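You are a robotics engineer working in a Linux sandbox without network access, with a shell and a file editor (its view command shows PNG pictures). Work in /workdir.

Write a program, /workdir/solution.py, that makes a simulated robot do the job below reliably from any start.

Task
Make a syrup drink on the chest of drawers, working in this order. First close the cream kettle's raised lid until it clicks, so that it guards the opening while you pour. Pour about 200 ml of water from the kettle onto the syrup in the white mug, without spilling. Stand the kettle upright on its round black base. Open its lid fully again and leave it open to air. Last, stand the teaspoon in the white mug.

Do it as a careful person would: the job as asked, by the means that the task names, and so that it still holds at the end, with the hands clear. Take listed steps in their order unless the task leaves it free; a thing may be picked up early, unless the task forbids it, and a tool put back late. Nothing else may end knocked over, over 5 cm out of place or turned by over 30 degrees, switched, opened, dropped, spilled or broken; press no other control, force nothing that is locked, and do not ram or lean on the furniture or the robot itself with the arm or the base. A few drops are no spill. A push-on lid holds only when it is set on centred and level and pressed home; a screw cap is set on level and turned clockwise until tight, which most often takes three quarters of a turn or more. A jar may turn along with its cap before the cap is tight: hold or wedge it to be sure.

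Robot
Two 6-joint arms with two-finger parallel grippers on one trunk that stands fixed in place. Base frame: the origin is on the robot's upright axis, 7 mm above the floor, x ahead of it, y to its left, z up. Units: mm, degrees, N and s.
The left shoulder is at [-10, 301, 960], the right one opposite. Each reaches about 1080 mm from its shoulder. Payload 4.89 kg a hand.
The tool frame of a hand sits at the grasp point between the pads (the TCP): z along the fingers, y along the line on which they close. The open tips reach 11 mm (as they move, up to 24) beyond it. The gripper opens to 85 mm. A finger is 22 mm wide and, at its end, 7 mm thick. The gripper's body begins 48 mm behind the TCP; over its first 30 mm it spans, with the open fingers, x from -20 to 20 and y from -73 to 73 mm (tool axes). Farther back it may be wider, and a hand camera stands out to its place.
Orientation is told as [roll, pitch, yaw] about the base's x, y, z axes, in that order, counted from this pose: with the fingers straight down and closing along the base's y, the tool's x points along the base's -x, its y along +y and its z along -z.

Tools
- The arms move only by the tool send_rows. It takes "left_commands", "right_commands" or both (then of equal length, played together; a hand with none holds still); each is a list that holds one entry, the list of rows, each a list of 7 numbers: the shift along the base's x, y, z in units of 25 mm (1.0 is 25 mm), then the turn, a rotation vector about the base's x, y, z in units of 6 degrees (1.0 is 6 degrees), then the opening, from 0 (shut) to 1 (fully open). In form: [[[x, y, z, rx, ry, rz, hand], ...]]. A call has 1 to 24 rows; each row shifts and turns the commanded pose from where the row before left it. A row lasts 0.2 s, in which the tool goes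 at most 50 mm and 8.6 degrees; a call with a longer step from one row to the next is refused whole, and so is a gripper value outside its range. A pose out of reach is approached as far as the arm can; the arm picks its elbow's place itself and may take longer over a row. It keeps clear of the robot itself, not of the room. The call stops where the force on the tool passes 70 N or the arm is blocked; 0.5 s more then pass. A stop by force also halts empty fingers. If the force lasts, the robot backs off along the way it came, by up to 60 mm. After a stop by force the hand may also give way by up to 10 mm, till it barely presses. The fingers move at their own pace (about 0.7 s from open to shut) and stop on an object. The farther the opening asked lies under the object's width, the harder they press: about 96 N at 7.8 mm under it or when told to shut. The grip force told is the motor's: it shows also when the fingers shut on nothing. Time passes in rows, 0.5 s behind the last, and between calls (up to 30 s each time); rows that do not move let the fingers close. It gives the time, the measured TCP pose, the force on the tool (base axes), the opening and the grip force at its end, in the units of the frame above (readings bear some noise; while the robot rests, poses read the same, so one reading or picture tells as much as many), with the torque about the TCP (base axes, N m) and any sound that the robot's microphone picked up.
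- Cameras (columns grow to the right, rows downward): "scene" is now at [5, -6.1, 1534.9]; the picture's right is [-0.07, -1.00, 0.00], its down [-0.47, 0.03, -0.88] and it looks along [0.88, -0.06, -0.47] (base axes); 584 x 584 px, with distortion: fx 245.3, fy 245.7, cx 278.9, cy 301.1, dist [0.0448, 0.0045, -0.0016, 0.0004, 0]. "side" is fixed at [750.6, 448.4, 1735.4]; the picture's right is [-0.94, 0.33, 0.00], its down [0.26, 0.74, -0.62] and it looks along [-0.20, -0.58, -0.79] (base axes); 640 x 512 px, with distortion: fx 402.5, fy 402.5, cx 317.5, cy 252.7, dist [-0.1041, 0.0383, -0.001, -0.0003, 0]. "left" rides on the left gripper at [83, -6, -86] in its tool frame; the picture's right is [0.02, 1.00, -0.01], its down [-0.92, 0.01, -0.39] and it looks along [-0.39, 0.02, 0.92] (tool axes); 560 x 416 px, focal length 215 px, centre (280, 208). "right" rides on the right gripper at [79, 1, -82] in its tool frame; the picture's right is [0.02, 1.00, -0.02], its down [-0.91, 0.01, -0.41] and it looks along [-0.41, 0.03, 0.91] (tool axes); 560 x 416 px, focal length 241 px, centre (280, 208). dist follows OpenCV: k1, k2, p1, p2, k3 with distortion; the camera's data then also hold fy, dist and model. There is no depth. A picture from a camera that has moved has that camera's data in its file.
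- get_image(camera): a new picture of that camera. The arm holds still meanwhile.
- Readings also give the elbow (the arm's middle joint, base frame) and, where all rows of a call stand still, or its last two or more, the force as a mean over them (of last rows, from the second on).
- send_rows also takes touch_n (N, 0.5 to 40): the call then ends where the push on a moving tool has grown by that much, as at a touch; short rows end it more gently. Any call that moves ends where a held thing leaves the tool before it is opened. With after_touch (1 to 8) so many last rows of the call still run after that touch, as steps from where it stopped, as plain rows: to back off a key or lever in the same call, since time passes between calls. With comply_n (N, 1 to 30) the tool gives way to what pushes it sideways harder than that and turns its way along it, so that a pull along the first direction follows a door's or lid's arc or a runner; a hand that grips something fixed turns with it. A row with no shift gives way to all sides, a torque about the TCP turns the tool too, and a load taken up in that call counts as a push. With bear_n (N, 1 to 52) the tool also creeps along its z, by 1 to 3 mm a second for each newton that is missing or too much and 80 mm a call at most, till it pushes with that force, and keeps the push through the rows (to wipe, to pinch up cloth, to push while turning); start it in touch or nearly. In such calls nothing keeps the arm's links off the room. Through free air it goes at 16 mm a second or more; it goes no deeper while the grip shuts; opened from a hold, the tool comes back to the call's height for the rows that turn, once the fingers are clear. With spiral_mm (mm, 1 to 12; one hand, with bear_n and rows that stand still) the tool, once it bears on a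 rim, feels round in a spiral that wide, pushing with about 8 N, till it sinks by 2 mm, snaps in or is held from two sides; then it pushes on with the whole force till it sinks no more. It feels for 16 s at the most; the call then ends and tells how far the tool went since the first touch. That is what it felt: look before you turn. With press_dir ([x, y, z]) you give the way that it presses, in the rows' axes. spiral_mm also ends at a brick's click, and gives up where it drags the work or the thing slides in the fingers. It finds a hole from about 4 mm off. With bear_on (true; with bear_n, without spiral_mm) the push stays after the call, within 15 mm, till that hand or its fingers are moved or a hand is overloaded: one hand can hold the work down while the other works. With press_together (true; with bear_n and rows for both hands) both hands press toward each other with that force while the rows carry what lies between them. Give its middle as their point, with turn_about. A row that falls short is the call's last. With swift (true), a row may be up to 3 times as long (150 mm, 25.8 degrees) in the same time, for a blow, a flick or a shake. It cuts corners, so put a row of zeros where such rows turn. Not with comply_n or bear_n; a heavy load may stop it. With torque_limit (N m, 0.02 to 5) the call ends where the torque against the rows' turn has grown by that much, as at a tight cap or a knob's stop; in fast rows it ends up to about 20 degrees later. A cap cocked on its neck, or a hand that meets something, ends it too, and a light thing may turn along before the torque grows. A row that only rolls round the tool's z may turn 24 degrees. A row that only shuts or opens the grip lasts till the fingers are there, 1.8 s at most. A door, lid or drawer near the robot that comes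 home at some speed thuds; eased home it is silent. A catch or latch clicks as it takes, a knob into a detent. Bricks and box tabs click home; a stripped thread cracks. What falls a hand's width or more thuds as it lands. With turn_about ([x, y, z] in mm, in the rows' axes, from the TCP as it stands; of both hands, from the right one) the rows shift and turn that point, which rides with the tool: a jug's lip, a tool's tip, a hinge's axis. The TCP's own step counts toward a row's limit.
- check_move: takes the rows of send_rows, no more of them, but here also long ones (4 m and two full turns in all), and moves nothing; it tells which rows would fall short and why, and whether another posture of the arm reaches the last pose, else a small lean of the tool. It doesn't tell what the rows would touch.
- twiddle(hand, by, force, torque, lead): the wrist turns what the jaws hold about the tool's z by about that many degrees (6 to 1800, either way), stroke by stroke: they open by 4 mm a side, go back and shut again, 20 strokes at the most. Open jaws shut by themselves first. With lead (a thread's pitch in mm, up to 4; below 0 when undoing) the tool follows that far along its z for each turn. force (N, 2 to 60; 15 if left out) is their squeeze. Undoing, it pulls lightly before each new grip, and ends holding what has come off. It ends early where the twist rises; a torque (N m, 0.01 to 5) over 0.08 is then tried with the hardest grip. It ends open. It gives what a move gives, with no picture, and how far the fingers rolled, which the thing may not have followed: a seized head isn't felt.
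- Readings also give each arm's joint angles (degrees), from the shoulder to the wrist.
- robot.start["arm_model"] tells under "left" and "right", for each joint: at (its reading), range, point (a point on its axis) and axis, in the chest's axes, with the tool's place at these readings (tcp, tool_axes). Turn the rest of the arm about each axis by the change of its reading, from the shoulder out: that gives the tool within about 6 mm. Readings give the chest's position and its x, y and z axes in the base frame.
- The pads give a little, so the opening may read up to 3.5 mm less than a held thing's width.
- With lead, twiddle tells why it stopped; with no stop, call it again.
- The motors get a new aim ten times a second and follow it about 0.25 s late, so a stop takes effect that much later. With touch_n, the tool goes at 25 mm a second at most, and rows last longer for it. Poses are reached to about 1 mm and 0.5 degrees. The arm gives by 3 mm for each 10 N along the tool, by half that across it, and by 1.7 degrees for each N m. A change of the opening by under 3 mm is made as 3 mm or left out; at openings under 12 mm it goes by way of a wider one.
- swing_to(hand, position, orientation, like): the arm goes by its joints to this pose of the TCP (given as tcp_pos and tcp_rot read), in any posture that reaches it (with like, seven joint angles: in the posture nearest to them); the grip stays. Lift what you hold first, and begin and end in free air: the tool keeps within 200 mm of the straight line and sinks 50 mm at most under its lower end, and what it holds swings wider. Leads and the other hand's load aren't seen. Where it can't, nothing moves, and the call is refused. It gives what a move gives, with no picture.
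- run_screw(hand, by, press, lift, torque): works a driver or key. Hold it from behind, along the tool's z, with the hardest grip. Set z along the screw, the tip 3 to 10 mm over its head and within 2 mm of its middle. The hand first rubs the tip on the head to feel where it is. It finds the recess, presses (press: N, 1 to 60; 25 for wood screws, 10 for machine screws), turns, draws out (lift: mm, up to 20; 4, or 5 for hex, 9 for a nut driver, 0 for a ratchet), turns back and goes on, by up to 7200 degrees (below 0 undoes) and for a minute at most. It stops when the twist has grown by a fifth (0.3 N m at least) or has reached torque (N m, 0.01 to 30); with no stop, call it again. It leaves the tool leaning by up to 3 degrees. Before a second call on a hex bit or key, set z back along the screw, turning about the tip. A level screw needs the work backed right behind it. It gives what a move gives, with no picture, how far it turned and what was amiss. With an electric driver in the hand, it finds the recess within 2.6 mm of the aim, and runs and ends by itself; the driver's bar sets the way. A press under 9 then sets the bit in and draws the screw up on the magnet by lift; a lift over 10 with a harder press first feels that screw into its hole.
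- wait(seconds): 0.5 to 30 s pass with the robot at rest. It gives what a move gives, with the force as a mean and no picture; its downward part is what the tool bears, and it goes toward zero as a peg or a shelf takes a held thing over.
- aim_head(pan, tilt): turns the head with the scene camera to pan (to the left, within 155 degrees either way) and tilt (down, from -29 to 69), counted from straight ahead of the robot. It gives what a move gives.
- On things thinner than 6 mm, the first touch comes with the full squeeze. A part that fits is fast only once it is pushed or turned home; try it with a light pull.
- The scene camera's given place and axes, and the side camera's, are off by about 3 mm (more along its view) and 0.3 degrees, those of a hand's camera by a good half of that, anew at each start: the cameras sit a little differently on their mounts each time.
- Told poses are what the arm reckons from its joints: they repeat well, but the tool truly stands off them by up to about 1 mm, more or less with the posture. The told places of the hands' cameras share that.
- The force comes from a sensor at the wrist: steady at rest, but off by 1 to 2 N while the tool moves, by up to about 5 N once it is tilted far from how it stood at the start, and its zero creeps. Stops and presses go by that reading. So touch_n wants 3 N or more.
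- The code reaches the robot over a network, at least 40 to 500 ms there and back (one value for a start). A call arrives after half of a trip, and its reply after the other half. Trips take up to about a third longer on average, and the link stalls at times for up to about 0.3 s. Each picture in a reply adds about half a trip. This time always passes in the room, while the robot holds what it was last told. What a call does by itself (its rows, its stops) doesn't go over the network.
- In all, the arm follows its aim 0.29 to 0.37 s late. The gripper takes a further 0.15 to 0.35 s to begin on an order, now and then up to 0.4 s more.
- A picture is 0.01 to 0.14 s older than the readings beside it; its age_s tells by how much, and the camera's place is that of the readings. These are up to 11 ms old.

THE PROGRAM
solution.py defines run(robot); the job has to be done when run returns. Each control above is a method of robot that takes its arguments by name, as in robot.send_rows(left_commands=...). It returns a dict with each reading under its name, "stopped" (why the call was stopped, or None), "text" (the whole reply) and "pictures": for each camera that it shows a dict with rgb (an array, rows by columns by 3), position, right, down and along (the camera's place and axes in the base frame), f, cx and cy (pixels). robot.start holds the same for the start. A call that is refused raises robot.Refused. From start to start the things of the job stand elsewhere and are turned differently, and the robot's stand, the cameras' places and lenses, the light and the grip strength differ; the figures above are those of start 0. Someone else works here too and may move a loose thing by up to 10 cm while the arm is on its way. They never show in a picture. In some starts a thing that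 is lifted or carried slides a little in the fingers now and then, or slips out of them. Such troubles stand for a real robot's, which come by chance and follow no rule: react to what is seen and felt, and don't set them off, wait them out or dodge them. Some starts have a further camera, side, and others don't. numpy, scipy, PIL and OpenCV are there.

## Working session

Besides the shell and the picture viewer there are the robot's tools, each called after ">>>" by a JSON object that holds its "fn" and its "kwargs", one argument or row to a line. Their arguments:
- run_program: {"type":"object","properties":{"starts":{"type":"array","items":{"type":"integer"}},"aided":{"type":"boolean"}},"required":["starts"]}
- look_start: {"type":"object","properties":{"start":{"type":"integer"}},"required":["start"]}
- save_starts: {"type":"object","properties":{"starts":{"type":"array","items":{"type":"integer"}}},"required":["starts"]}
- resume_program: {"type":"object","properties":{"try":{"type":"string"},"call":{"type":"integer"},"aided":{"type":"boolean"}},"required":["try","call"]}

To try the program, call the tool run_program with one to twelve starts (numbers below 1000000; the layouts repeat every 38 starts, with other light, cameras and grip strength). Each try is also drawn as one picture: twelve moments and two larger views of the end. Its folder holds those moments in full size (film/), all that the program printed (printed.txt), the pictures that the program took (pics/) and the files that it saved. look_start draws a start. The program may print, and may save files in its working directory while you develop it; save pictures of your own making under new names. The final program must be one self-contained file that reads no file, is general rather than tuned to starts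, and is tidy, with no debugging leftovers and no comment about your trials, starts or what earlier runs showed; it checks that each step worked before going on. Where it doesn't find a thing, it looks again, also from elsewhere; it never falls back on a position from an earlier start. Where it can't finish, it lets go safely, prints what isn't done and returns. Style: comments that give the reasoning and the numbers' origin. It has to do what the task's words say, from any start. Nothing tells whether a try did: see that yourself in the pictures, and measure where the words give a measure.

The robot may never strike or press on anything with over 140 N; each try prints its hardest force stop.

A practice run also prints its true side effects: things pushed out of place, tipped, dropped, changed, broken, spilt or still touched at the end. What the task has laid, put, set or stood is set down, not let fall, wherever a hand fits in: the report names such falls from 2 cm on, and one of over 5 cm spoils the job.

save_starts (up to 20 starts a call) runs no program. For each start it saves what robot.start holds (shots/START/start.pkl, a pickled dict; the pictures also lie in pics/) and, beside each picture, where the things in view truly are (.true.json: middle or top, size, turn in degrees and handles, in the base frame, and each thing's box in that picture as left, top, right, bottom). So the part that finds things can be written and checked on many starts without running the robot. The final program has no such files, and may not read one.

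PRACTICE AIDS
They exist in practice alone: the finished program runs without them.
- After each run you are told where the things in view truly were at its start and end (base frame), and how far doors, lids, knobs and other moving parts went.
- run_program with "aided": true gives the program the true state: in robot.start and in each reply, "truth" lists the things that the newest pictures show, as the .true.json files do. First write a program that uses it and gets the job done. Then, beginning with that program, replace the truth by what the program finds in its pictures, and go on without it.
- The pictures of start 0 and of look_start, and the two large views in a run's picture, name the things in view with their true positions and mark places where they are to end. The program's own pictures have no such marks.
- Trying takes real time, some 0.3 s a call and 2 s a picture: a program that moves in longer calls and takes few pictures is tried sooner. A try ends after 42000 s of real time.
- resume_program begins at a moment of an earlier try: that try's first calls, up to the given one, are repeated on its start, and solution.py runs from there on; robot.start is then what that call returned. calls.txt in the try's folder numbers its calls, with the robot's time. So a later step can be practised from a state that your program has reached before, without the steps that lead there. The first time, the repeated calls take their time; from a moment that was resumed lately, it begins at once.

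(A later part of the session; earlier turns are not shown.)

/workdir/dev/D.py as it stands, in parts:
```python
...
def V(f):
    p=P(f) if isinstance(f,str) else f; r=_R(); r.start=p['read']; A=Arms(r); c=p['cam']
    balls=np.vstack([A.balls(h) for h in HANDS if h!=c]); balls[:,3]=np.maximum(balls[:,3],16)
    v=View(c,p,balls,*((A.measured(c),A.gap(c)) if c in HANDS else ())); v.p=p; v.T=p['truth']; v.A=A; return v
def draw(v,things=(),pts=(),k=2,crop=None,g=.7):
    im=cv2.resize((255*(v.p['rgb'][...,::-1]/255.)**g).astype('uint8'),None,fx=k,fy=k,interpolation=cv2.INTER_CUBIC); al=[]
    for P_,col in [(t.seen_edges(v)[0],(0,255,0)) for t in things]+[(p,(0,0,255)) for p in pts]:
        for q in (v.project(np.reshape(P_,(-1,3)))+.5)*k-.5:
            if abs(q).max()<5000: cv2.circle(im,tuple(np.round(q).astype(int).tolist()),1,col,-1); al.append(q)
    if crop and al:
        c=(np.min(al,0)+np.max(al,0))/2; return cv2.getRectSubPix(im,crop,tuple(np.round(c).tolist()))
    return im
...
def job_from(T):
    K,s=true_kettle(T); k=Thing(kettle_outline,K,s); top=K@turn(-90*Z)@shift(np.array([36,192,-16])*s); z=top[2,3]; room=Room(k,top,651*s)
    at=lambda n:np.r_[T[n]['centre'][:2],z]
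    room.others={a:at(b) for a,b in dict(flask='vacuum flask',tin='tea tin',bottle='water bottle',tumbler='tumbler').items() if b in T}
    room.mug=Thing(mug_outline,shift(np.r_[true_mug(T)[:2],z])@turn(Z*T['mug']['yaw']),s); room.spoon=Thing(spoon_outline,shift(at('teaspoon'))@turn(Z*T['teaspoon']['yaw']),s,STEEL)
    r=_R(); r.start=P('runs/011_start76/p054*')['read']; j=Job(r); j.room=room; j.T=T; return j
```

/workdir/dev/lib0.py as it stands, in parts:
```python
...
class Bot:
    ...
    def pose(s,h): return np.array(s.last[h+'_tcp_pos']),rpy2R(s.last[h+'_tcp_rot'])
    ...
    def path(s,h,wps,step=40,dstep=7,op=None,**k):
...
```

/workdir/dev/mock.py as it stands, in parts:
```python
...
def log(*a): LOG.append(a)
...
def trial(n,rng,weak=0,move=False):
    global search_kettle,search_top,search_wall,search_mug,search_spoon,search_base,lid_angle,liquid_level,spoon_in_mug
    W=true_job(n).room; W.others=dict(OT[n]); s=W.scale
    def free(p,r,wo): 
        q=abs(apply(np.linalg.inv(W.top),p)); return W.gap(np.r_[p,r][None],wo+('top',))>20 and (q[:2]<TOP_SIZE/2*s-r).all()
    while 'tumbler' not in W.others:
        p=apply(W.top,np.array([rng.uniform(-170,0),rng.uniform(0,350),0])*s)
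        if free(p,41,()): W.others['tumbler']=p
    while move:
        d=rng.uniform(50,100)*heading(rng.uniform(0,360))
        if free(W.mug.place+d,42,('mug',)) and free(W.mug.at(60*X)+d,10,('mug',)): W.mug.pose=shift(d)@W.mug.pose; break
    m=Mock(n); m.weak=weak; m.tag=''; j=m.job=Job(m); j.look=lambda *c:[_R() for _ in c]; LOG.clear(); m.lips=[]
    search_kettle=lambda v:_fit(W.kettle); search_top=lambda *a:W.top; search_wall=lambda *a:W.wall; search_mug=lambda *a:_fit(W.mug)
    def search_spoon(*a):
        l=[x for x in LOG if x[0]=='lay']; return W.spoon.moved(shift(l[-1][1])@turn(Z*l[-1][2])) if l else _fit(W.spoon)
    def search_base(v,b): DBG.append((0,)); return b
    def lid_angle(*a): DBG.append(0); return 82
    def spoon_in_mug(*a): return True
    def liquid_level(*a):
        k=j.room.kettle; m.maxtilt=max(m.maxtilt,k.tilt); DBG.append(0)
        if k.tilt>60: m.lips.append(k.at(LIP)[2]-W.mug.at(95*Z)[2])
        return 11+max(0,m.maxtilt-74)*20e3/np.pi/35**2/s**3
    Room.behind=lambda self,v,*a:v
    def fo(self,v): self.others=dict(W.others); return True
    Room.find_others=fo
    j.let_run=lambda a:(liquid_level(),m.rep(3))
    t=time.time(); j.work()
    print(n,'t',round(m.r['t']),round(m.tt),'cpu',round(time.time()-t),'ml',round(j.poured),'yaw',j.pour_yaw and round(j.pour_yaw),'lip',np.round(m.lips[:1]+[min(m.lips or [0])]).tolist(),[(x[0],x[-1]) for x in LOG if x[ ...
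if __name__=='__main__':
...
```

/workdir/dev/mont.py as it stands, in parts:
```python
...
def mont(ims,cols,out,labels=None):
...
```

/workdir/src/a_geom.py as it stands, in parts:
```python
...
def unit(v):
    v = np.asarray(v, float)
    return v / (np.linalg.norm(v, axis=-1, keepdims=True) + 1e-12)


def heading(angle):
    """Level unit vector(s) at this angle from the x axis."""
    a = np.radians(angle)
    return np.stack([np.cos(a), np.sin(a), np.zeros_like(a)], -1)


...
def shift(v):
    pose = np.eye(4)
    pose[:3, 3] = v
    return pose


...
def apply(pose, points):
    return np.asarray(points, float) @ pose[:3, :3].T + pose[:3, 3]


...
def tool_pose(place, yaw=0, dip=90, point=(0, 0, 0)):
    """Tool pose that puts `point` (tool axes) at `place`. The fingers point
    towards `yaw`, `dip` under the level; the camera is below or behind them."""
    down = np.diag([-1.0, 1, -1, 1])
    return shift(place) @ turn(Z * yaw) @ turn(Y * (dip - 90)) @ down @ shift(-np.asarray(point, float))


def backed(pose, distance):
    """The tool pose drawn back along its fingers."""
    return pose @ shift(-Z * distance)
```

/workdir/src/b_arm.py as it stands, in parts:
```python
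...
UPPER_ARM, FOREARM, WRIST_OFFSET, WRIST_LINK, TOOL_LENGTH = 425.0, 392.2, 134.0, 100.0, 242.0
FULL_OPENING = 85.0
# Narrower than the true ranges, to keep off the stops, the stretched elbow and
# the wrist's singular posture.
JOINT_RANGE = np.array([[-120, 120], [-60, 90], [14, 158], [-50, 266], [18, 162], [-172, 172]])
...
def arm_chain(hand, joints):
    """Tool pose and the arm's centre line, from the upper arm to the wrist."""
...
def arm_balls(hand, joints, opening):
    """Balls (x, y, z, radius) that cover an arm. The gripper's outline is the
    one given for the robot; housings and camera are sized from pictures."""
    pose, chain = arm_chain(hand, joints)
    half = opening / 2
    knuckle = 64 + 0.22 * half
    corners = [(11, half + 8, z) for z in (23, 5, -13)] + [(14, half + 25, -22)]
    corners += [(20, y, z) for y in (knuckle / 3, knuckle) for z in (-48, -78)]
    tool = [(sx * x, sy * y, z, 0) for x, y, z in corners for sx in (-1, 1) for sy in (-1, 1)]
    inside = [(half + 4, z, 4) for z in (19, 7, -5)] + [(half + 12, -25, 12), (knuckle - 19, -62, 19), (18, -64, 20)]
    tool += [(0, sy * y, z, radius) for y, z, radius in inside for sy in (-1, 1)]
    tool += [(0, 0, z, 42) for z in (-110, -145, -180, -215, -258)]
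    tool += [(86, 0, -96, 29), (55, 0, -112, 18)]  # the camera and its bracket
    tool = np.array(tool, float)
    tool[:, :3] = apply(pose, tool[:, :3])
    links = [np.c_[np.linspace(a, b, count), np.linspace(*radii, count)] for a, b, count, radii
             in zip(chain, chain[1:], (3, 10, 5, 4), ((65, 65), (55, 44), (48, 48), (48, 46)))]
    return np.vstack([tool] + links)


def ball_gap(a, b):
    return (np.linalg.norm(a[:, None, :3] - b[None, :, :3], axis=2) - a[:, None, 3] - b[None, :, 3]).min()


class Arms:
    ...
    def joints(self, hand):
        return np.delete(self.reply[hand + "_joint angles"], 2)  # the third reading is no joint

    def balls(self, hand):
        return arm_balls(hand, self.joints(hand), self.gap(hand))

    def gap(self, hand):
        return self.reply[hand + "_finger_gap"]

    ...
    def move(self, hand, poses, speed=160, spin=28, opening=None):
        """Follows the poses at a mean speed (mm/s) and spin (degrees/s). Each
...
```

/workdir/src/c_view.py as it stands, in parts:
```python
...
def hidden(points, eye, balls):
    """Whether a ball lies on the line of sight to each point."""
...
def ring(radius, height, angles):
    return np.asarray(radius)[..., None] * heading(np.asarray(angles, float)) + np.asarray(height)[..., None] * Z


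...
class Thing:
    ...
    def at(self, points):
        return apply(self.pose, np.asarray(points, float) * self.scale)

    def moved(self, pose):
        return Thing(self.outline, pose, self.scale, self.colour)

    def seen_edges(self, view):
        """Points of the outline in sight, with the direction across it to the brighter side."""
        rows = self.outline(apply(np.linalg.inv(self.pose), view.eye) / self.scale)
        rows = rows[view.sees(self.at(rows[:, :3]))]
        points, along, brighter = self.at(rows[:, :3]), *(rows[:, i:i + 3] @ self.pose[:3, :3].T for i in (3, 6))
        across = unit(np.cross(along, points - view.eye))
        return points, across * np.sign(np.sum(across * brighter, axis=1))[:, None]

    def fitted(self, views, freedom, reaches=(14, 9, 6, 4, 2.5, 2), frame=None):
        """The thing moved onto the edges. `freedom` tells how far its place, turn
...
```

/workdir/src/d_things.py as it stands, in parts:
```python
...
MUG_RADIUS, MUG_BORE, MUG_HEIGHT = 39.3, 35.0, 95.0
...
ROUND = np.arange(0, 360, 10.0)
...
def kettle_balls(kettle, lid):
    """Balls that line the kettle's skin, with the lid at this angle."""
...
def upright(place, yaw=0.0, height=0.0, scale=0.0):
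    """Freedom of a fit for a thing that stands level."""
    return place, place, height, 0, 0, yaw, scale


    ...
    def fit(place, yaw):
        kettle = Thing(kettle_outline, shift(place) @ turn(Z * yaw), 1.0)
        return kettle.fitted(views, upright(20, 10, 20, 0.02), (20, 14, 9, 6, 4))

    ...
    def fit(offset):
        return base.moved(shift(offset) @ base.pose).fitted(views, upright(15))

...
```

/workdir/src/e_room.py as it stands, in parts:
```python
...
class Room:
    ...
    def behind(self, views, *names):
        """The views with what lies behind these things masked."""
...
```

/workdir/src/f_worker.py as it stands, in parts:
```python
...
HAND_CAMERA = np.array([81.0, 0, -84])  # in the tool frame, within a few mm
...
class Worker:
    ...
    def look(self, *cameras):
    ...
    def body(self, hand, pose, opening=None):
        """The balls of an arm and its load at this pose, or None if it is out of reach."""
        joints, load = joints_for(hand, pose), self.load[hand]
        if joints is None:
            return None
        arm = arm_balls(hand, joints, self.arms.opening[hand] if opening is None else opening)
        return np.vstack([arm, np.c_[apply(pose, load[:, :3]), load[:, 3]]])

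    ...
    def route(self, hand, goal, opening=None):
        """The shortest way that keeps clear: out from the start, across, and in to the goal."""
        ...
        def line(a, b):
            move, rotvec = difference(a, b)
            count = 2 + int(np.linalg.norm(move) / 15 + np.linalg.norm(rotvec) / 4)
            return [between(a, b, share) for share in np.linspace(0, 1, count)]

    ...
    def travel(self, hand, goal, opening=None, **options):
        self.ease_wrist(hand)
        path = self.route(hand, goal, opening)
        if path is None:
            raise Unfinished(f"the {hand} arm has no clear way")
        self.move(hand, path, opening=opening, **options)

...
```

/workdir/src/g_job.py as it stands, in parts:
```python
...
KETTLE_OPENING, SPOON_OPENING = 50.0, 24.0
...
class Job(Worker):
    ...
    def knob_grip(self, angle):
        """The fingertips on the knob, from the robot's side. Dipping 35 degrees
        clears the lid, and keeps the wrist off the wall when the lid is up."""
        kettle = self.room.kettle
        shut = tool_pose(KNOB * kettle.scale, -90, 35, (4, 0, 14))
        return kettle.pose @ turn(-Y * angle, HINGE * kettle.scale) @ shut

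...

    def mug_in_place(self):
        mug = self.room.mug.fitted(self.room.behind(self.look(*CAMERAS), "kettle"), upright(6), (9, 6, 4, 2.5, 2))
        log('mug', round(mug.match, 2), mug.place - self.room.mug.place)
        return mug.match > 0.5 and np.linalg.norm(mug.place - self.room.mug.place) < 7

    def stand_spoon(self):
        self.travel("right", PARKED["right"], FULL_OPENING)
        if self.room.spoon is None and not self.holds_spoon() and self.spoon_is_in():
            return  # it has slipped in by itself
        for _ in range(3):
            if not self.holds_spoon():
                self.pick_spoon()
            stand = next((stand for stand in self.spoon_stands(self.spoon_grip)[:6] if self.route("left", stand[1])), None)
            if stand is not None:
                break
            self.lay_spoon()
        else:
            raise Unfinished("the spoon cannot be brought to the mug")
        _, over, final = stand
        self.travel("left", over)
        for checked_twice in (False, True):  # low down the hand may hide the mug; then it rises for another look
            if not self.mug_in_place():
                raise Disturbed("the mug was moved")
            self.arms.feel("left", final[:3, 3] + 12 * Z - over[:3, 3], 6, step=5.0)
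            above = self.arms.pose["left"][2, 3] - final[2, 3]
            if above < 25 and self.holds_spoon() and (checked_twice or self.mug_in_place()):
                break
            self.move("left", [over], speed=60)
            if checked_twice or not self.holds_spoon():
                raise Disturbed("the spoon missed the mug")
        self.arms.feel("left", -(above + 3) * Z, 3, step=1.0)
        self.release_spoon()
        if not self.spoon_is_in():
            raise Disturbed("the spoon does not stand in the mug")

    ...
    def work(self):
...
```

```bash
cd /workdir && ls runs/017_start171/*.pkl | tail -12; cat dev/vp.py dev/mont.py; cat > /tmp/a.py <<'E'
exec(open('/workdir/dev/D.py').read())
v=V('runs/017_start171/p203_scene*')
j=job_from(v.T); A=v.A
q=A.joints('left'); pose,ch=arm_chain('left',q); print(q); 
inv=np.linalg.inv(j.room.top)
for c in ch: print(c, apply(inv,c))
print(j.room.scale, j.room.top)
for k,t in v.T.items(): print(k,t.get('centre'),t.get('size'),t.get('yaw'),t.get('foot_top_z'))
b=A.balls('left')
im=draw(v,pts=[b[:,:3]],k=3)
cv2.imwrite('/tmp/a.png',im[300:1400,0:1100])
E
python3 /tmp/a.py
```

```text
runs/017_start171/p179_scene_open_.pkl
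runs/017_start171/p182_left_stand.pkl
runs/017_start171/p184_left_stand.pkl
runs/017_start171/p187_left_stand.pkl
runs/017_start171/p189_left_stand.pkl
runs/017_start171/p197_left_stand.pkl
runs/017_start171/p198_right_stand.pkl
runs/017_start171/p199_scene_stand.pkl
runs/017_start171/p201_left_stand.pkl
runs/017_start171/p202_right_stand.pkl
runs/017_start171/p203_scene_stand.pkl
runs/017_start171/p210_left_stand.pkl
import sys,glob,pickle,cv2,os
from mont import mont
# usage: vp.py out cols scale files...
out=sys.argv[1];cols=int(sys.argv[2]);sc=float(sys.argv[3])
ims=[];lab=[]
for f in sys.argv[4:]:
    im=pickle.load(open(f,'rb'))['rgb'] if f.endswith('pkl') else cv2.imread(f)[...,::-1]
    if im.ndim<3: im=cv2.imdecode(im,1)
    im=im[...,::-1].copy()
    g=float(os.environ.get('G',1))
    if g!=1: im=(255*(im/255.)**g).astype('uint8')
    if os.environ.get('C'):
        a=[int(x) for x in os.environ['C'].split(',')]; im=im[a[1]:a[3],a[0]:a[2]]
    ims.append(cv2.resize(im,None,fx=sc,fy=sc,interpolation=cv2.INTER_CUBIC if sc>1 else cv2.INTER_AREA)); p=f.split('/'); lab.append([x for x in p if '_start' in x][0][:16]+' '+p[-1][:-4] if '_start' in f else f)
mont(ims,cols,out,lab)
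import sys,cv2,numpy as np
def mont(ims,cols,out,labels=None):
    h=max(i.shape[0] for i in ims);w=max(i.shape[1] for i in ims)
    rows=(len(ims)+cols-1)//cols
    M=np.zeros((rows*h,cols*w,3),np.uint8)
    for k,i in enumerate(ims):
        i=i.copy()
        if i.ndim==2: i=cv2.cvtColor(i,cv2.COLOR_GRAY2BGR)
        if labels: cv2.putText(i,str(labels[k]),(3,15),0,0.5,(0,255,255),1)
        M[k//cols*h:k//cols*h+i.shape[0],k%cols*w:k%cols*w+i.shape[1]]=i
    cv2.imwrite(out,M)
[ -6.1  54.2  88.8 213.8  25.1 162.1]
[ 417.   323.4 1208.6] [-347.6  268.4  385.9]
[ 402.8  456.6 1208.6] [-343.2  402.3  385.9]
[637.4 481.7 895.4] [-107.3  394.5   72.7]
[651.7 348.5 895.4] [-111.7  260.6   72.7]
[684.4 352.  989.8] [-78.8 259.5 167.1]
1.0182648401826484 [[  1.   -0.1   0.  798.6]
 [  0.1   1.    0.  106. ]
 [  0.    0.    1.  822.7]
 [  0.    0.    0.    1. ]]
kettle lid [798.0, -147.0, 1100.0] None None None
kettle [794.0, -125.0, 939.0] [223.0, 159.0, 199.0] -82.0 [839.0, 1039.0]
mug [793.0, 162.0, 871.0] [118.0, 79.0, 97.0] 117.0 [823.0, 920.0]
kettle base [789.0, -93.0, 835.0] [183.0, 183.0, 23.0] -83.0 [823.0, 846.0]
teaspoon [808.0, 138.0, 913.0] [142.0, 29.0, 14.0] 116.0 [843.0, 983.0]
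flask cup [942.0, 257.0, 1059.0] [75.0, 73.0, 67.0] -105.0 [1026.0, 1093.0]
vacuum flask [942.0, 257.0, 952.0] [77.0, 77.0, 258.0] -105.0 [823.0, 1081.0]
kettle base plug [1045.0, 63.0, 1047.0] [37.0, 41.0, 44.0] -83.0 [1027.0, 1067.0]
tumbler [611.0, 228.0, 870.0] [82.0, 79.0, 94.0] -123.0 [823.0, 917.0]
lid [1025.0, -167.0, 1037.0] [32.0, 32.0, 13.0] -39.0 [1030.0, 1044.0]
kettle switch [700.0, -163.0, 862.0] None None None
water bottle [1025.0, -167.0, 931.0] [65.0, 65.0, 217.0] -39.0 [823.0, 1040.0]
tea tin [822.0, 447.0, 880.0] [75.0, 75.0, 115.0] -34.0 [823.0, 938.0]
kettle base cord [975.0, 31.0, 868.0] None None None
top chest drawer [738.0, 98.0, 700.0] None None None
second chest drawer [737.0, 98.0, 532.0] None None None
```

View /tmp/a.png

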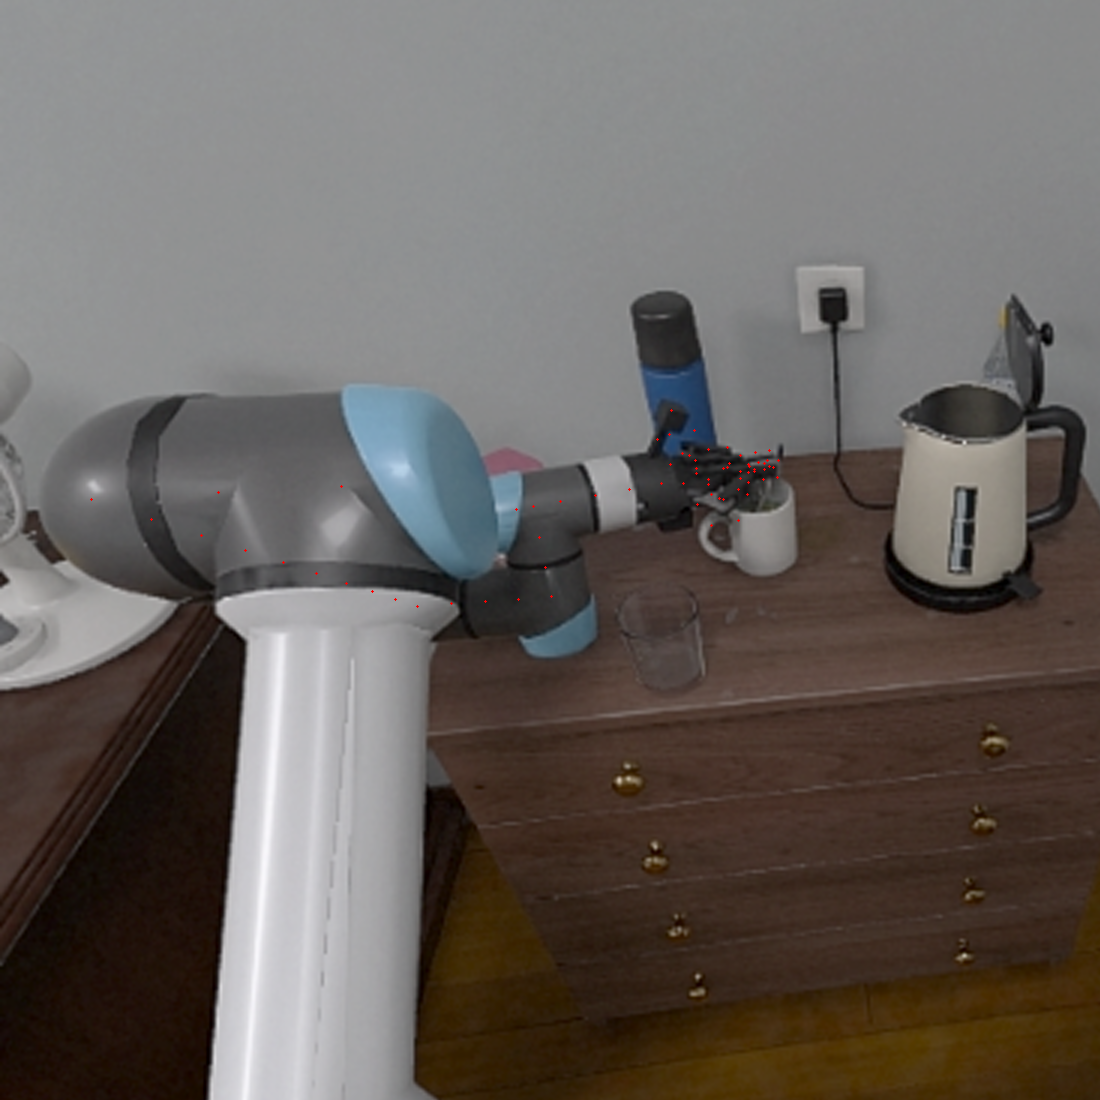

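```bash
cd /workdir && python3 - <<'E'
s=open('src/b_arm.py').read()
s=s.replace("""    return np.vstack([tool] + links)
""","""    # The wrist's three housings end in flat caps, 60 mm past the bends of the centre line.
    bends, ahead = np.array(chain[2:]), np.array(chain[3:] + [pose[:3, 3]])
    caps = np.c_[bends - 25 * unit(ahead - bends), np.full(3, 53)]
    return np.vstack([tool, *links, caps])
""")
open('src/b_arm.py','w').write(s)
E
cat > /tmp/a.py <<'E'
exec(open('/workdir/dev/D.py').read())
ims=[]
for f,h,box in (('runs/017_start171/p203_scene*','left',(600,1100,300,900)),('runs/017_start171/p042_scene*','right',None)):
    v=V(f); A=v.A
    b=A.balls(h)[-15:]
    pts=[]
    for x in b:
        d=unit(x[:3]-v.eye); u=unit(np.cross(d,Z)); w=np.cross(d,u); a=np.radians(np.arange(0,360,4))
        p=x[:3]+x[3]*(np.cos(a)[:,None]*u+np.sin(a)[:,None]*w)
        far=v.eye+(p-v.eye)*3
        pts.append(p[~hidden(far,v.eye,b-(0,0,0,1))])
    im=draw(v,pts=[np.vstack(pts)],k=4,crop=(700,600)); ims.append(im)
    if h=='left':
        j=job_from(v.T); print((b[:,2]-b[:,3]-j.room.top[2,3]))
mont(ims,2,'/tmp/a.png')
E
python3 /tmp/a.py
```

```text
[ 95.8  62.3  28.7  24.7  24.7  24.7  24.7  24.7  24.7  56.8  89.  121.1  19.7  -3.9 117.6]
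```

View /tmp/a.png

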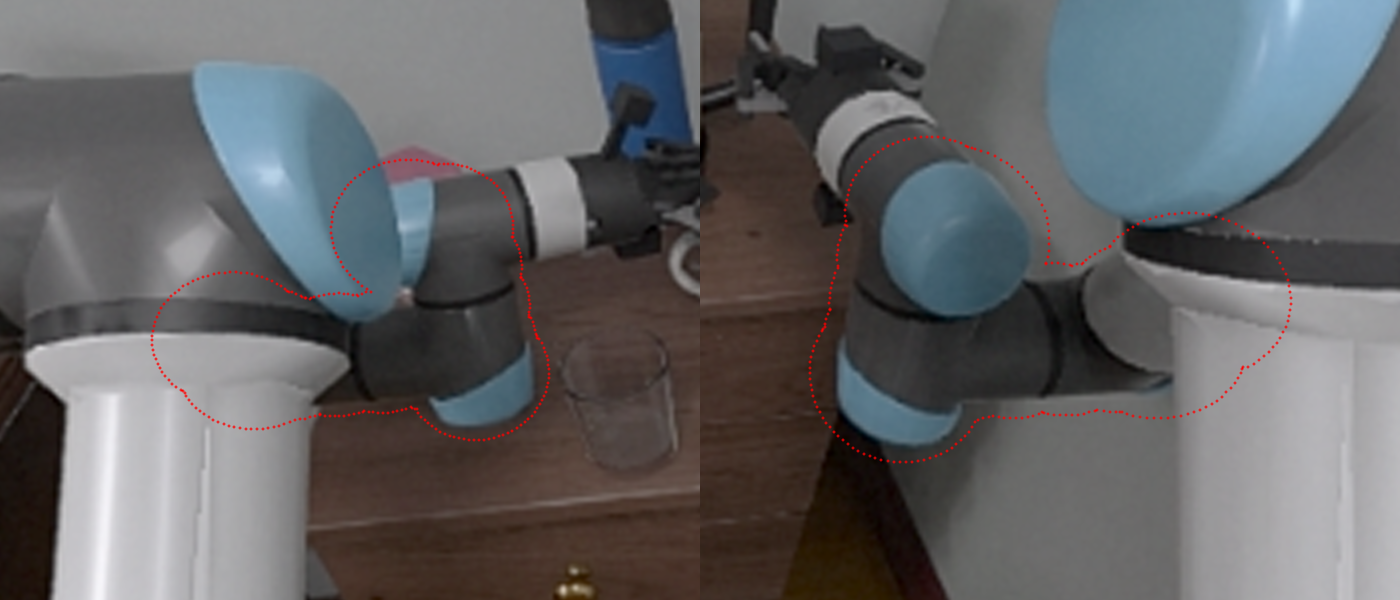

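```bash
cd /workdir && grep -H '^mug' runs/*/log.txt | awk '$2<0.7' | cut -c1-100; nproc; cat > /tmp/b.py <<'E'
exec(open('/workdir/dev/D.py').read())
rng=np.random.default_rng(0); R=[]
for d in sorted(glob.glob('/workdir/runs/01[67]_*')):
    fs=sorted(glob.glob(d+'/p*scene_stand.pkl'))
    for f in fs[:2]:
        n=int(os.path.basename(f)[1:4]); vs=[V(f'{d}/p{k:03d}*') for k in (n-2,n-1,n)]
        j=job_from(vs[0].T); vs=j.room.behind(vs,'kettle'); m=j.room.mug
        good=m.fitted(vs,upright(6),(9,6,4,2.5,2)); bad=[]
        for _ in range(12):
            w=m.moved(shift(rng.uniform(15,100)*heading(rng.uniform(0,360)))@m.pose); g=w.fitted(vs,upright(6),(9,6,4,2.5,2))
            bad.append(g.match if np.linalg.norm(g.place-w.place)<7 else 0)
        R.append((good.match,max(bad)))
R=np.array(R); np.set_printoptions(precision=2); print(np.sort(R[:,0])); print(np.sort(R[:,1]))
E
python3 /tmp/b.py
```

```text
runs/013_start76/log.txt:mug 0.61 [-1.3  0.1  0. ]
runs/013_start76/log.txt:mug 0.62 [-1.2  0.4 -0. ]
runs/013_start80/log.txt:mug 0.64 [-2.5  0.2  0. ]
runs/014_start116/log.txt:mug 0.68 [-0.5  0.6 -0. ]
runs/016_start161/log.txt:mug 0.68 [-2.1 -0.8  0. ]
runs/016_start164/log.txt:mug 0.42 [-1.6 -3.8  0. ]
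runs/016_start164/log.txt:mug 0.44 [-1.9 -4.1  0. ]
runs/016_start164/log.txt:mug 0.42 [-0.5 -3.   0. ]
runs/016_start164/log.txt:mug 0.44 [-1.  -2.6  0. ]
runs/016_start164/log.txt:mug 0.48 [-2.3 -4.5  0. ]
runs/016_start169/log.txt:mug 0.68 [-0.5  0.   0. ]
runs/016_start170/log.txt:mug 0.57 [-0.8 -1.8  0. ]
runs/017_start164/log.txt:mug 0.38 [-1.2 -3.8  0. ]
runs/017_start167/log.txt:mug 0.52 [-0.8 -2.6  0. ]
runs/017_start167/log.txt:mug 0.65 [-0.4  0.1  0. ]
runs/017_start174/log.txt:mug 0.5 [1.8 1.6 0. ]
runs/017_start178/log.txt:mug 0.47 [ 0.4 -0.3 -0. ]
runs/017_start178/log.txt:mug 0.52 [ 1.2 -0.6 -0. ]
runs/017_start178/log.txt:mug 0.45 [ 0.6 -0.8  0. ]
runs/017_start178/log.txt:mug 0.54 [ 1.7 -1.  -0. ]
runs/017_start180/log.txt:mug 0.4 [-3.6 -1.4  0. ]
runs/017_start183/log.txt:mug 0.64 [-1.7 -1.7  0. ]
runs/017_start183/log.txt:mug 0.53 [-0.5 -0.9  0. ]
2
[0.4  0.4  0.43 0.46 0.52 0.53 0.55 0.57 0.61 0.65 0.65 0.66 0.72 0.74 0.74 0.75 0.76 0.77 0.78 0.8  0.8  0.8  0.83 0.84 0.84 0.86 0.87 0.87 0.88 0.88 0.88 0.88 0.89 0.89 0.9  0.9  0.91 0.91 0.91
 0.94]
[0.24 0.25 0.29 0.3  0.3  0.3  0.3  0.31 0.31 0.32 0.32 0.32 0.32 0.33 0.33 0.34 0.34 0.34 0.35 0.35 0.36 0.36 0.37 0.38 0.39 0.41 0.41 0.43 0.43 0.43 0.44 0.44 0.47 0.48 0.49 0.5  0.53 0.55 0.57
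 0.59]
```

```bash
cd /workdir && (for k in 0 1 2 3; do OMP_NUM_THREADS=1 python3 dev/mock.py "range($k,38,4)" 0 1 > /tmp/m$k.txt 2>&1 & done; wait); cat /tmp/m[0-3].txt | cut -c1-170
```

```text
Poured 201 ml.
0 t 247 73 cpu 27 ml 201 yaw 83 lip [16.0, 8.0] [('handle', (-90, 12)), ('watch', 44), ('lay', 30)]
Poured 198 ml.
4 t 204 73 cpu 25 ml 198 yaw 88 lip [16.0, 6.0] [('handle', (-90, 12)), ('watch', 39)]
Poured 198 ml.
8 t 206 72 cpu 21 ml 198 yaw 92 lip [16.0, 6.0] [('handle', (-90, 12)), ('watch', 34)]
Poured 200 ml.
12 t 247 73 cpu 35 ml 200 yaw 92 lip [16.0, 7.0] [('handle', (-90, 12)), ('watch', 38), ('lay', -30)]
Not done: close the lid, pour the water, stand the kettle on its base, open the lid, stand the spoon in the mug (the right arm has no clear way).
16 t 23 0 cpu 2 ml 0 yaw None lip [0] []
Poured 199 ml.
20 t 202 73 cpu 21 ml 199 yaw 55 lip [10.0, 7.0] [('handle', (-70, 10)), ('watch', 41)]
Poured 198 ml.
24 t 209 73 cpu 24 ml 198 yaw 88 lip [16.0, 6.0] [('handle', (-90, 12)), ('watch', 39)]
Poured 198 ml.
28 t 205 72 cpu 25 ml 198 yaw 91 lip [16.0, 6.0] [('handle', (-90, 12)), ('watch', 38)]
Poured 200 ml.
32 t 202 73 cpu 15 ml 200 yaw 92 lip [13.0, 7.0] [('handle', (-90, 12)), ('watch', 38)]
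Poured 198 ml.
36 t 199 73 cpu 9 ml 198 yaw 85 lip [16.0, 6.0] [('handle', (-90, 12)), ('watch', 39)]
Poured 198 ml.
1 t 196 72 cpu 22 ml 198 yaw 93 lip [16.0, 6.0] [('handle', (-90, 12)), ('watch', 37)]
Poured 198 ml.
5 t 196 73 cpu 22 ml 198 yaw 84 lip [16.0, 6.0] [('handle', (-90, 12)), ('watch', 41)]
Poured 199 ml.
9 t 200 70 cpu 22 ml 199 yaw 95 lip [16.0, 7.0] [('handle', (-90, 12)), ('watch', 34)]
Poured 199 ml.
13 t 195 72 cpu 24 ml 199 yaw 86 lip [16.0, 7.0] [('handle', (-90, 12)), ('watch', 41)]
Not done: close the lid, pour the water, stand the kettle on its base, open the lid, stand the spoon in the mug (the right arm has no clear way).
17 t 24 0 cpu 2 ml 0 yaw None lip [0] []
Poured 199 ml.
21 t 198 72 cpu 23 ml 199 yaw 91 lip [10.0, 7.0] [('handle', (-90, 12)), ('watch', 39)]
Poured 199 ml.
25 t 195 72 cpu 25 ml 199 yaw 93 lip [10.0, 7.0] [('handle', (-90, 12)), ('watch', 37)]
Poured 199 ml.
29 t 201 72 cpu 24 ml 199 yaw 85 lip [14.0, 7.0] [('handle', (-90, 12)), ('watch', 41)]
Poured 198 ml.
33 t 196 72 cpu 19 ml 198 yaw 94 lip [16.0, 6.0] [('handle', (-90, 12)), ('watch', 36)]
Poured 198 ml.
37 t 199 72 cpu 11 ml 198 yaw 94 lip [16.0, 6.0] [('handle', (-90, 12)), ('watch', 36)]
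Poured 200 ml.
2 t 202 73 cpu 19 ml 200 yaw 84 lip [16.0, 7.0] [('handle', (-90, 12)), ('watch', 43)]
Poured 199 ml.
6 t 198 72 cpu 21 ml 199 yaw 91 lip [11.0, 7.0] [('handle', (-90, 12)), ('watch', 39)]
Poured 198 ml.
10 t 204 72 cpu 20 ml 198 yaw 93 lip [16.0, 6.0] [('handle', (-90, 12)), ('watch', 36)]
Not done: close the lid, pour the water, stand the kettle on its base, open the lid, stand the spoon in the mug (the right arm has no clear way).
14 t 24 0 cpu 2 ml 0 yaw None lip [0] []
Poured 198 ml.
18 t 211 72 cpu 26 ml 198 yaw 96 lip [16.0, 6.0] [('handle', (-90, 12)), ('watch', 34)]
Poured 198 ml.
22 t 199 72 cpu 22 ml 198 yaw 92 lip [16.0, 6.0] [('handle', (-90, 12)), ('watch', 37)]
Poured 198 ml.
26 t 201 73 cpu 20 ml 198 yaw 83 lip [16.0, 6.0] [('handle', (-90, 12)), ('watch', 40)]
Poured 199 ml.
30 t 196 72 cpu 24 ml 199 yaw 86 lip [10.0, 7.0] [('handle', (-90, 12)), ('watch', 41)]
Poured 199 ml.
34 t 195 73 cpu 24 ml 199 yaw 84 lip [14.0, 7.0] [('handle', (-90, 12)), ('watch', 42)]
Poured 199 ml.
3 t 203 78 cpu 25 ml 199 yaw 87 lip [32.0, 7.0] [('handle', (-90, 12)), ('watch', 41)]
Not done: close the lid, pour the water, stand the kettle on its base, open the lid, stand the spoon in the mug (the right arm has no clear way).
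7 t 24 0 cpu 2 ml 0 yaw None lip [0] []
Poured 198 ml.
11 t 246 74 cpu 35 ml 198 yaw 95 lip [10.0, 6.0] [('handle', (-90, 12)), ('watch', 35), ('lay', 0)]
Poured 199 ml.
15 t 205 72 cpu 21 ml 199 yaw 88 lip [16.0, 7.0] [('handle', (-90, 12)), ('watch', 40)]
Poured 198 ml.
19 t 196 70 cpu 19 ml 198 yaw 97 lip [16.0, 6.0] [('handle', (-90, 12)), ('watch', 37)]
Poured 200 ml.
23 t 205 72 cpu 21 ml 200 yaw 89 lip [14.0, 7.0] [('handle', (-90, 12)), ('watch', 41)]
Poured 200 ml.
27 t 240 73 cpu 29 ml 200 yaw 90 lip [16.0, 7.0] [('handle', (-90, 12)), ('watch', 40), ('lay', 0)]
Poured 199 ml.
31 t 202 72 cpu 22 ml 199 yaw 95 lip [16.0, 7.0] [('handle', (-90, 12)), ('watch', 35)]
Poured 199 ml.
35 t 202 72 cpu 17 ml 199 yaw 91 lip [16.0, 7.0] [('handle', (-90, 12)), ('watch', 39)]
```

```bash
cd /workdir && cat > /tmp/b.py <<'E'
exec(open('/workdir/dev/D.py').read())
ims=[];lab=[]
for d,i in (('017_start178',0),('017_start180',-1),('017_start167',0),('017_start174',1)):
    d='/workdir/runs/'+d
    f=sorted(glob.glob(d+'/p*scene_stand.pkl'))[i]
    n=int(os.path.basename(f)[1:4]); vs=[V(f'{d}/p{k:03d}*') for k in (n-2,n-1,n)]
    j=job_from(vs[0].T); vs=j.room.behind(vs,'kettle'); m=j.room.mug
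    for v in vs:
        g=m.fitted([v],upright(6),(9,6,4,2.5,2))
        ims.append(draw(v,[m],pts=[m.at(50*Z)],k=1 if v.camera=='left' else 4,crop=(400,300))); lab.append(f'{d[-3:]} {v.camera} {g.match:.2f} {len(m.seen_edges(v)[0])}')
mont(ims,3,'/tmp/a.png',lab)
E
python3 /tmp/b.py
```

```text
(no output)
```

View /tmp/a.png

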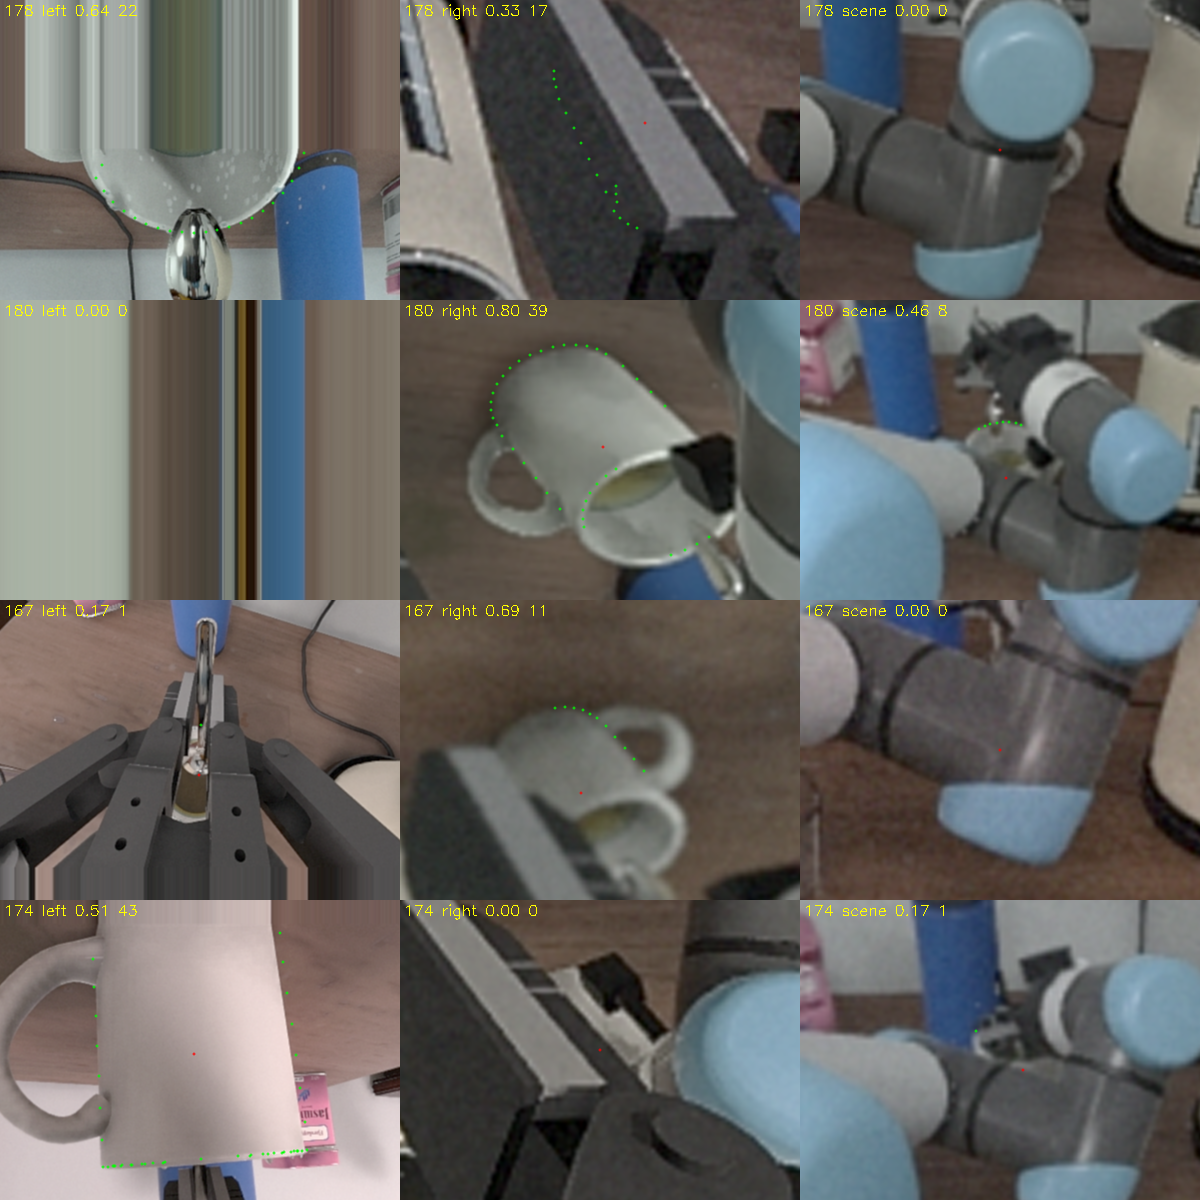

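```bash
cd /workdir && python3 - <<'E'
s=open('src/b_arm.py').read()
a=s.index("    # The wrist's three housings"); b=s.index("def ball_gap")
s=s[:a]+'''    # The wrist's three housings end in flat caps, 65 mm past the bends of the centre line.
    for before, bend, after in zip(chain[1:], chain[2:], chain[3:] + [pose[:3, 3]]):
        out, across = unit(bend - after), unit(bend - before)
        links.append(np.c_[bend + CAP @ [across, np.cross(out, across), out], np.full(len(CAP), 24)])
    return np.vstack([tool] + links)


'''+s[b:]
s=s.replace("FULL_OPENING = 85.0\n","FULL_OPENING = 85.0\nCAP = 20 * heading(np.arange(0, 360, 60)) + 41 * Z\n")
open('src/b_arm.py','w').write(s)
s=open('src/g_job.py').read()
a=s.index("    def mug_in_place"); b=s.index("    def stand_spoon")
s=s[:a]+'''    def watch_spoon(self, way, final):
        """Sets the right camera clear of the left arm's way, where least of the mug will be hidden."""
        room, options = self.room, []
        arms = [self.body("left", pose, SPOON_OPENING) for pose in [final, *way[::-3], backed(final, 60)]]
        screen = np.vstack([*arms[:2], kettle_balls(room.kettle, room.lid)])
        outline = room.mug.at(ring(MUG_RADIUS, [[0], [MUG_HEIGHT]], ROUND))
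        for yaw, dip in itertools.product((20, 40, 60, 80), (50, 62, 74)):
            pose = tool_pose(room.mug.place, yaw, dip, HAND_CAMERA + (-130, 0, 560))  # in sight past the fingers
            if self.gap("right", pose) > 25 and ball_gap(self.body("right", pose), np.vstack(arms)) > 40:
                options.append((hidden(outline, apply(pose, HAND_CAMERA), screen).mean(), pose))
        for _, pose in sorted(options, key=lambda option: option[0]):
            if self.route("right", pose):
                log('eye', (len(options), round(float(_), 2)))
                return self.travel("right", pose)

    def mug_in_place(self):
        mug, views = self.room.mug, self.room.behind(self.look("right", "left", "scene"), "kettle")
        fits = [mug.fitted(some, upright(6), (9, 6, 4, 2.5, 2)) for some in (views[:1], views)]
        log('mug', *[(round(float(fit.match), 2), (fit.place - mug.place).round(1).tolist()) for fit in fits])
        return any(fit.match > 0.6 and np.linalg.norm(fit.place - mug.place) < 7 for fit in fits)

'''+s[b:]
s=s.replace('''        _, over, final = stand
        self.travel("left", over)
''','''        _, over, final = stand
        way = self.route("left", over)
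        self.watch_spoon(way, final)
        self.move("left", way)
''')
open('src/g_job.py','w').write(s)
s=open('dev/mock.py').read()
s=s.replace("('handle','watch','lay')]","('handle','watch','lay','eye')],'knob',round(min(j.gap('right',backed(j.knob_grip(a),48),50,('kettle','arm')) for a in (0,82,84.5)))").replace("t=time.time(); j.work()","t=time.time(); j.work()")
open('dev/mock.py','w').write(s)
E
(for k in 0 1; do OMP_NUM_THREADS=1 python3 dev/mock.py "range($k,38,2)" 0 1 > /tmp/m$k.txt 2>&1 & done; wait); cat /tmp/m[0-1].txt | grep -v ^Poured | sed -e "s/('handle', (-90, 12)), //; s/ ml.*lip/ /" | cut -c1-170
```

```text
0 t 253 73 cpu 16  [16.0, 8.0] [('watch', 44), ('lay', 30), ('eye', (6, 0.47))] knob 5
2 t 207 73 cpu 10  [16.0, 7.0] [('watch', 43), ('eye', (11, 0.22))] knob 7
4 t 210 73 cpu 13  [16.0, 6.0] [('watch', 39), ('eye', (11, 0.18))] knob 23
6 t 203 72 cpu 12  [11.0, 7.0] [('watch', 39), ('eye', (11, 0.11))] knob 11
8 t 211 72 cpu 12  [16.0, 6.0] [('watch', 34), ('eye', (12, 0.19))] knob 26
10 t 210 72 cpu 12  [16.0, 6.0] [('watch', 36), ('eye', (11, 0.21))] knob 25
12 t 252 73 cpu 18  [16.0, 7.0] [('watch', 38), ('lay', -30), ('eye', (11, 0.17))] knob 2
14 t 246 73 cpu 16  [16.0, 7.0] [('watch', 38), ('lay', 0), ('eye', (5, 0.35))] knob -1
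16 t 204 73 cpu 13  [16.0, 7.0] [('watch', 39), ('eye', (9, 0.26))] knob -2
18 t 217 72 cpu 14  [16.0, 6.0] [('watch', 34), ('eye', (12, 0.12))] knob 15
20 t 207 73 cpu 12  [10.0, 7.0] [('handle', (-70, 10)), ('watch', 41), ('eye', (6, 0.21))] knob 10
22 t 205 72 cpu 12  [16.0, 6.0] [('watch', 37), ('eye', (2, 0.44))] knob 20
24 t 214 73 cpu 13  [16.0, 6.0] [('watch', 39), ('eye', (11, 0.12))] knob 25
26 t 204 73 cpu 11  [16.0, 6.0] [('watch', 40), ('eye', (11, 0.25))] knob 20
28 t 206 72 cpu 13  [16.0, 6.0] [('watch', 38), ('eye', (2, 0.36))] knob 16
30 t 201 72 cpu 15  [10.0, 7.0] [('watch', 41), ('eye', (9, 0.19))] knob 16
32 t 209 73 cpu 15  [13.0, 7.0] [('watch', 38), ('eye', (11, 0.25))] knob 9
34 t 200 73 cpu 15  [14.0, 7.0] [('watch', 42), ('eye', (11, 0.19))] knob 23
36 t 204 73 cpu 12  [16.0, 6.0] [('watch', 39), ('eye', (10, 0.25))] knob 19
1 t 203 72 cpu 13  [16.0, 6.0] [('watch', 37), ('eye', (9, 0.22))] knob 11
3 t 210 78 cpu 14  [32.0, 7.0] [('watch', 41), ('eye', (4, 0.28))] knob 12
5 t 203 73 cpu 12  [16.0, 6.0] [('watch', 41), ('eye', (10, 0.26))] knob 30
7 t 206 73 cpu 12  [16.0, 7.0] [('watch', 38), ('eye', (10, 0.28))] knob 0
9 t 205 70 cpu 12  [16.0, 7.0] [('watch', 34), ('eye', (4, 0.65))] knob 8
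11 t 252 74 cpu 19  [10.0, 6.0] [('watch', 35), ('lay', 0), ('eye', (3, 0.17))] knob 17
13 t 201 72 cpu 12  [16.0, 7.0] [('watch', 41), ('eye', (11, 0.19))] knob 22
15 t 211 72 cpu 11  [16.0, 7.0] [('watch', 40), ('eye', (6, 0.26))] knob 17
17 t 202 72 cpu 13  [16.0, 8.0] [('watch', 35), ('eye', (3, 0.38))] knob 0
19 t 203 70 cpu 11  [16.0, 6.0] [('watch', 37), ('eye', (10, 0.21))] knob 16
21 t 205 72 cpu 13  [10.0, 7.0] [('watch', 39), ('eye', (11, 0.22))] knob 11
23 t 210 72 cpu 12  [14.0, 7.0] [('watch', 41), ('eye', (6, 0.26))] knob 6
25 t 200 72 cpu 15  [10.0, 7.0] [('watch', 37), ('eye', (10, 0.19))] knob 16
27 t 244 73 cpu 16  [16.0, 7.0] [('watch', 40), ('lay', 0), ('eye', (11, 0.18))] knob 12
29 t 206 72 cpu 13  [14.0, 7.0] [('watch', 41), ('eye', (11, 0.19))] knob 15
31 t 207 72 cpu 13  [16.0, 7.0] [('watch', 35), ('eye', (9, 0.28))] knob 9
33 t 202 72 cpu 13  [16.0, 6.0] [('watch', 36), ('eye', (11, 0.22))] knob 22
35 t 207 72 cpu 13  [16.0, 7.0] [('watch', 39), ('eye', (12, 0.21))] knob 11
37 t 205 72 cpu 11  [16.0, 6.0] [('watch', 36), ('eye', (5, 0.22))] knob 14
```

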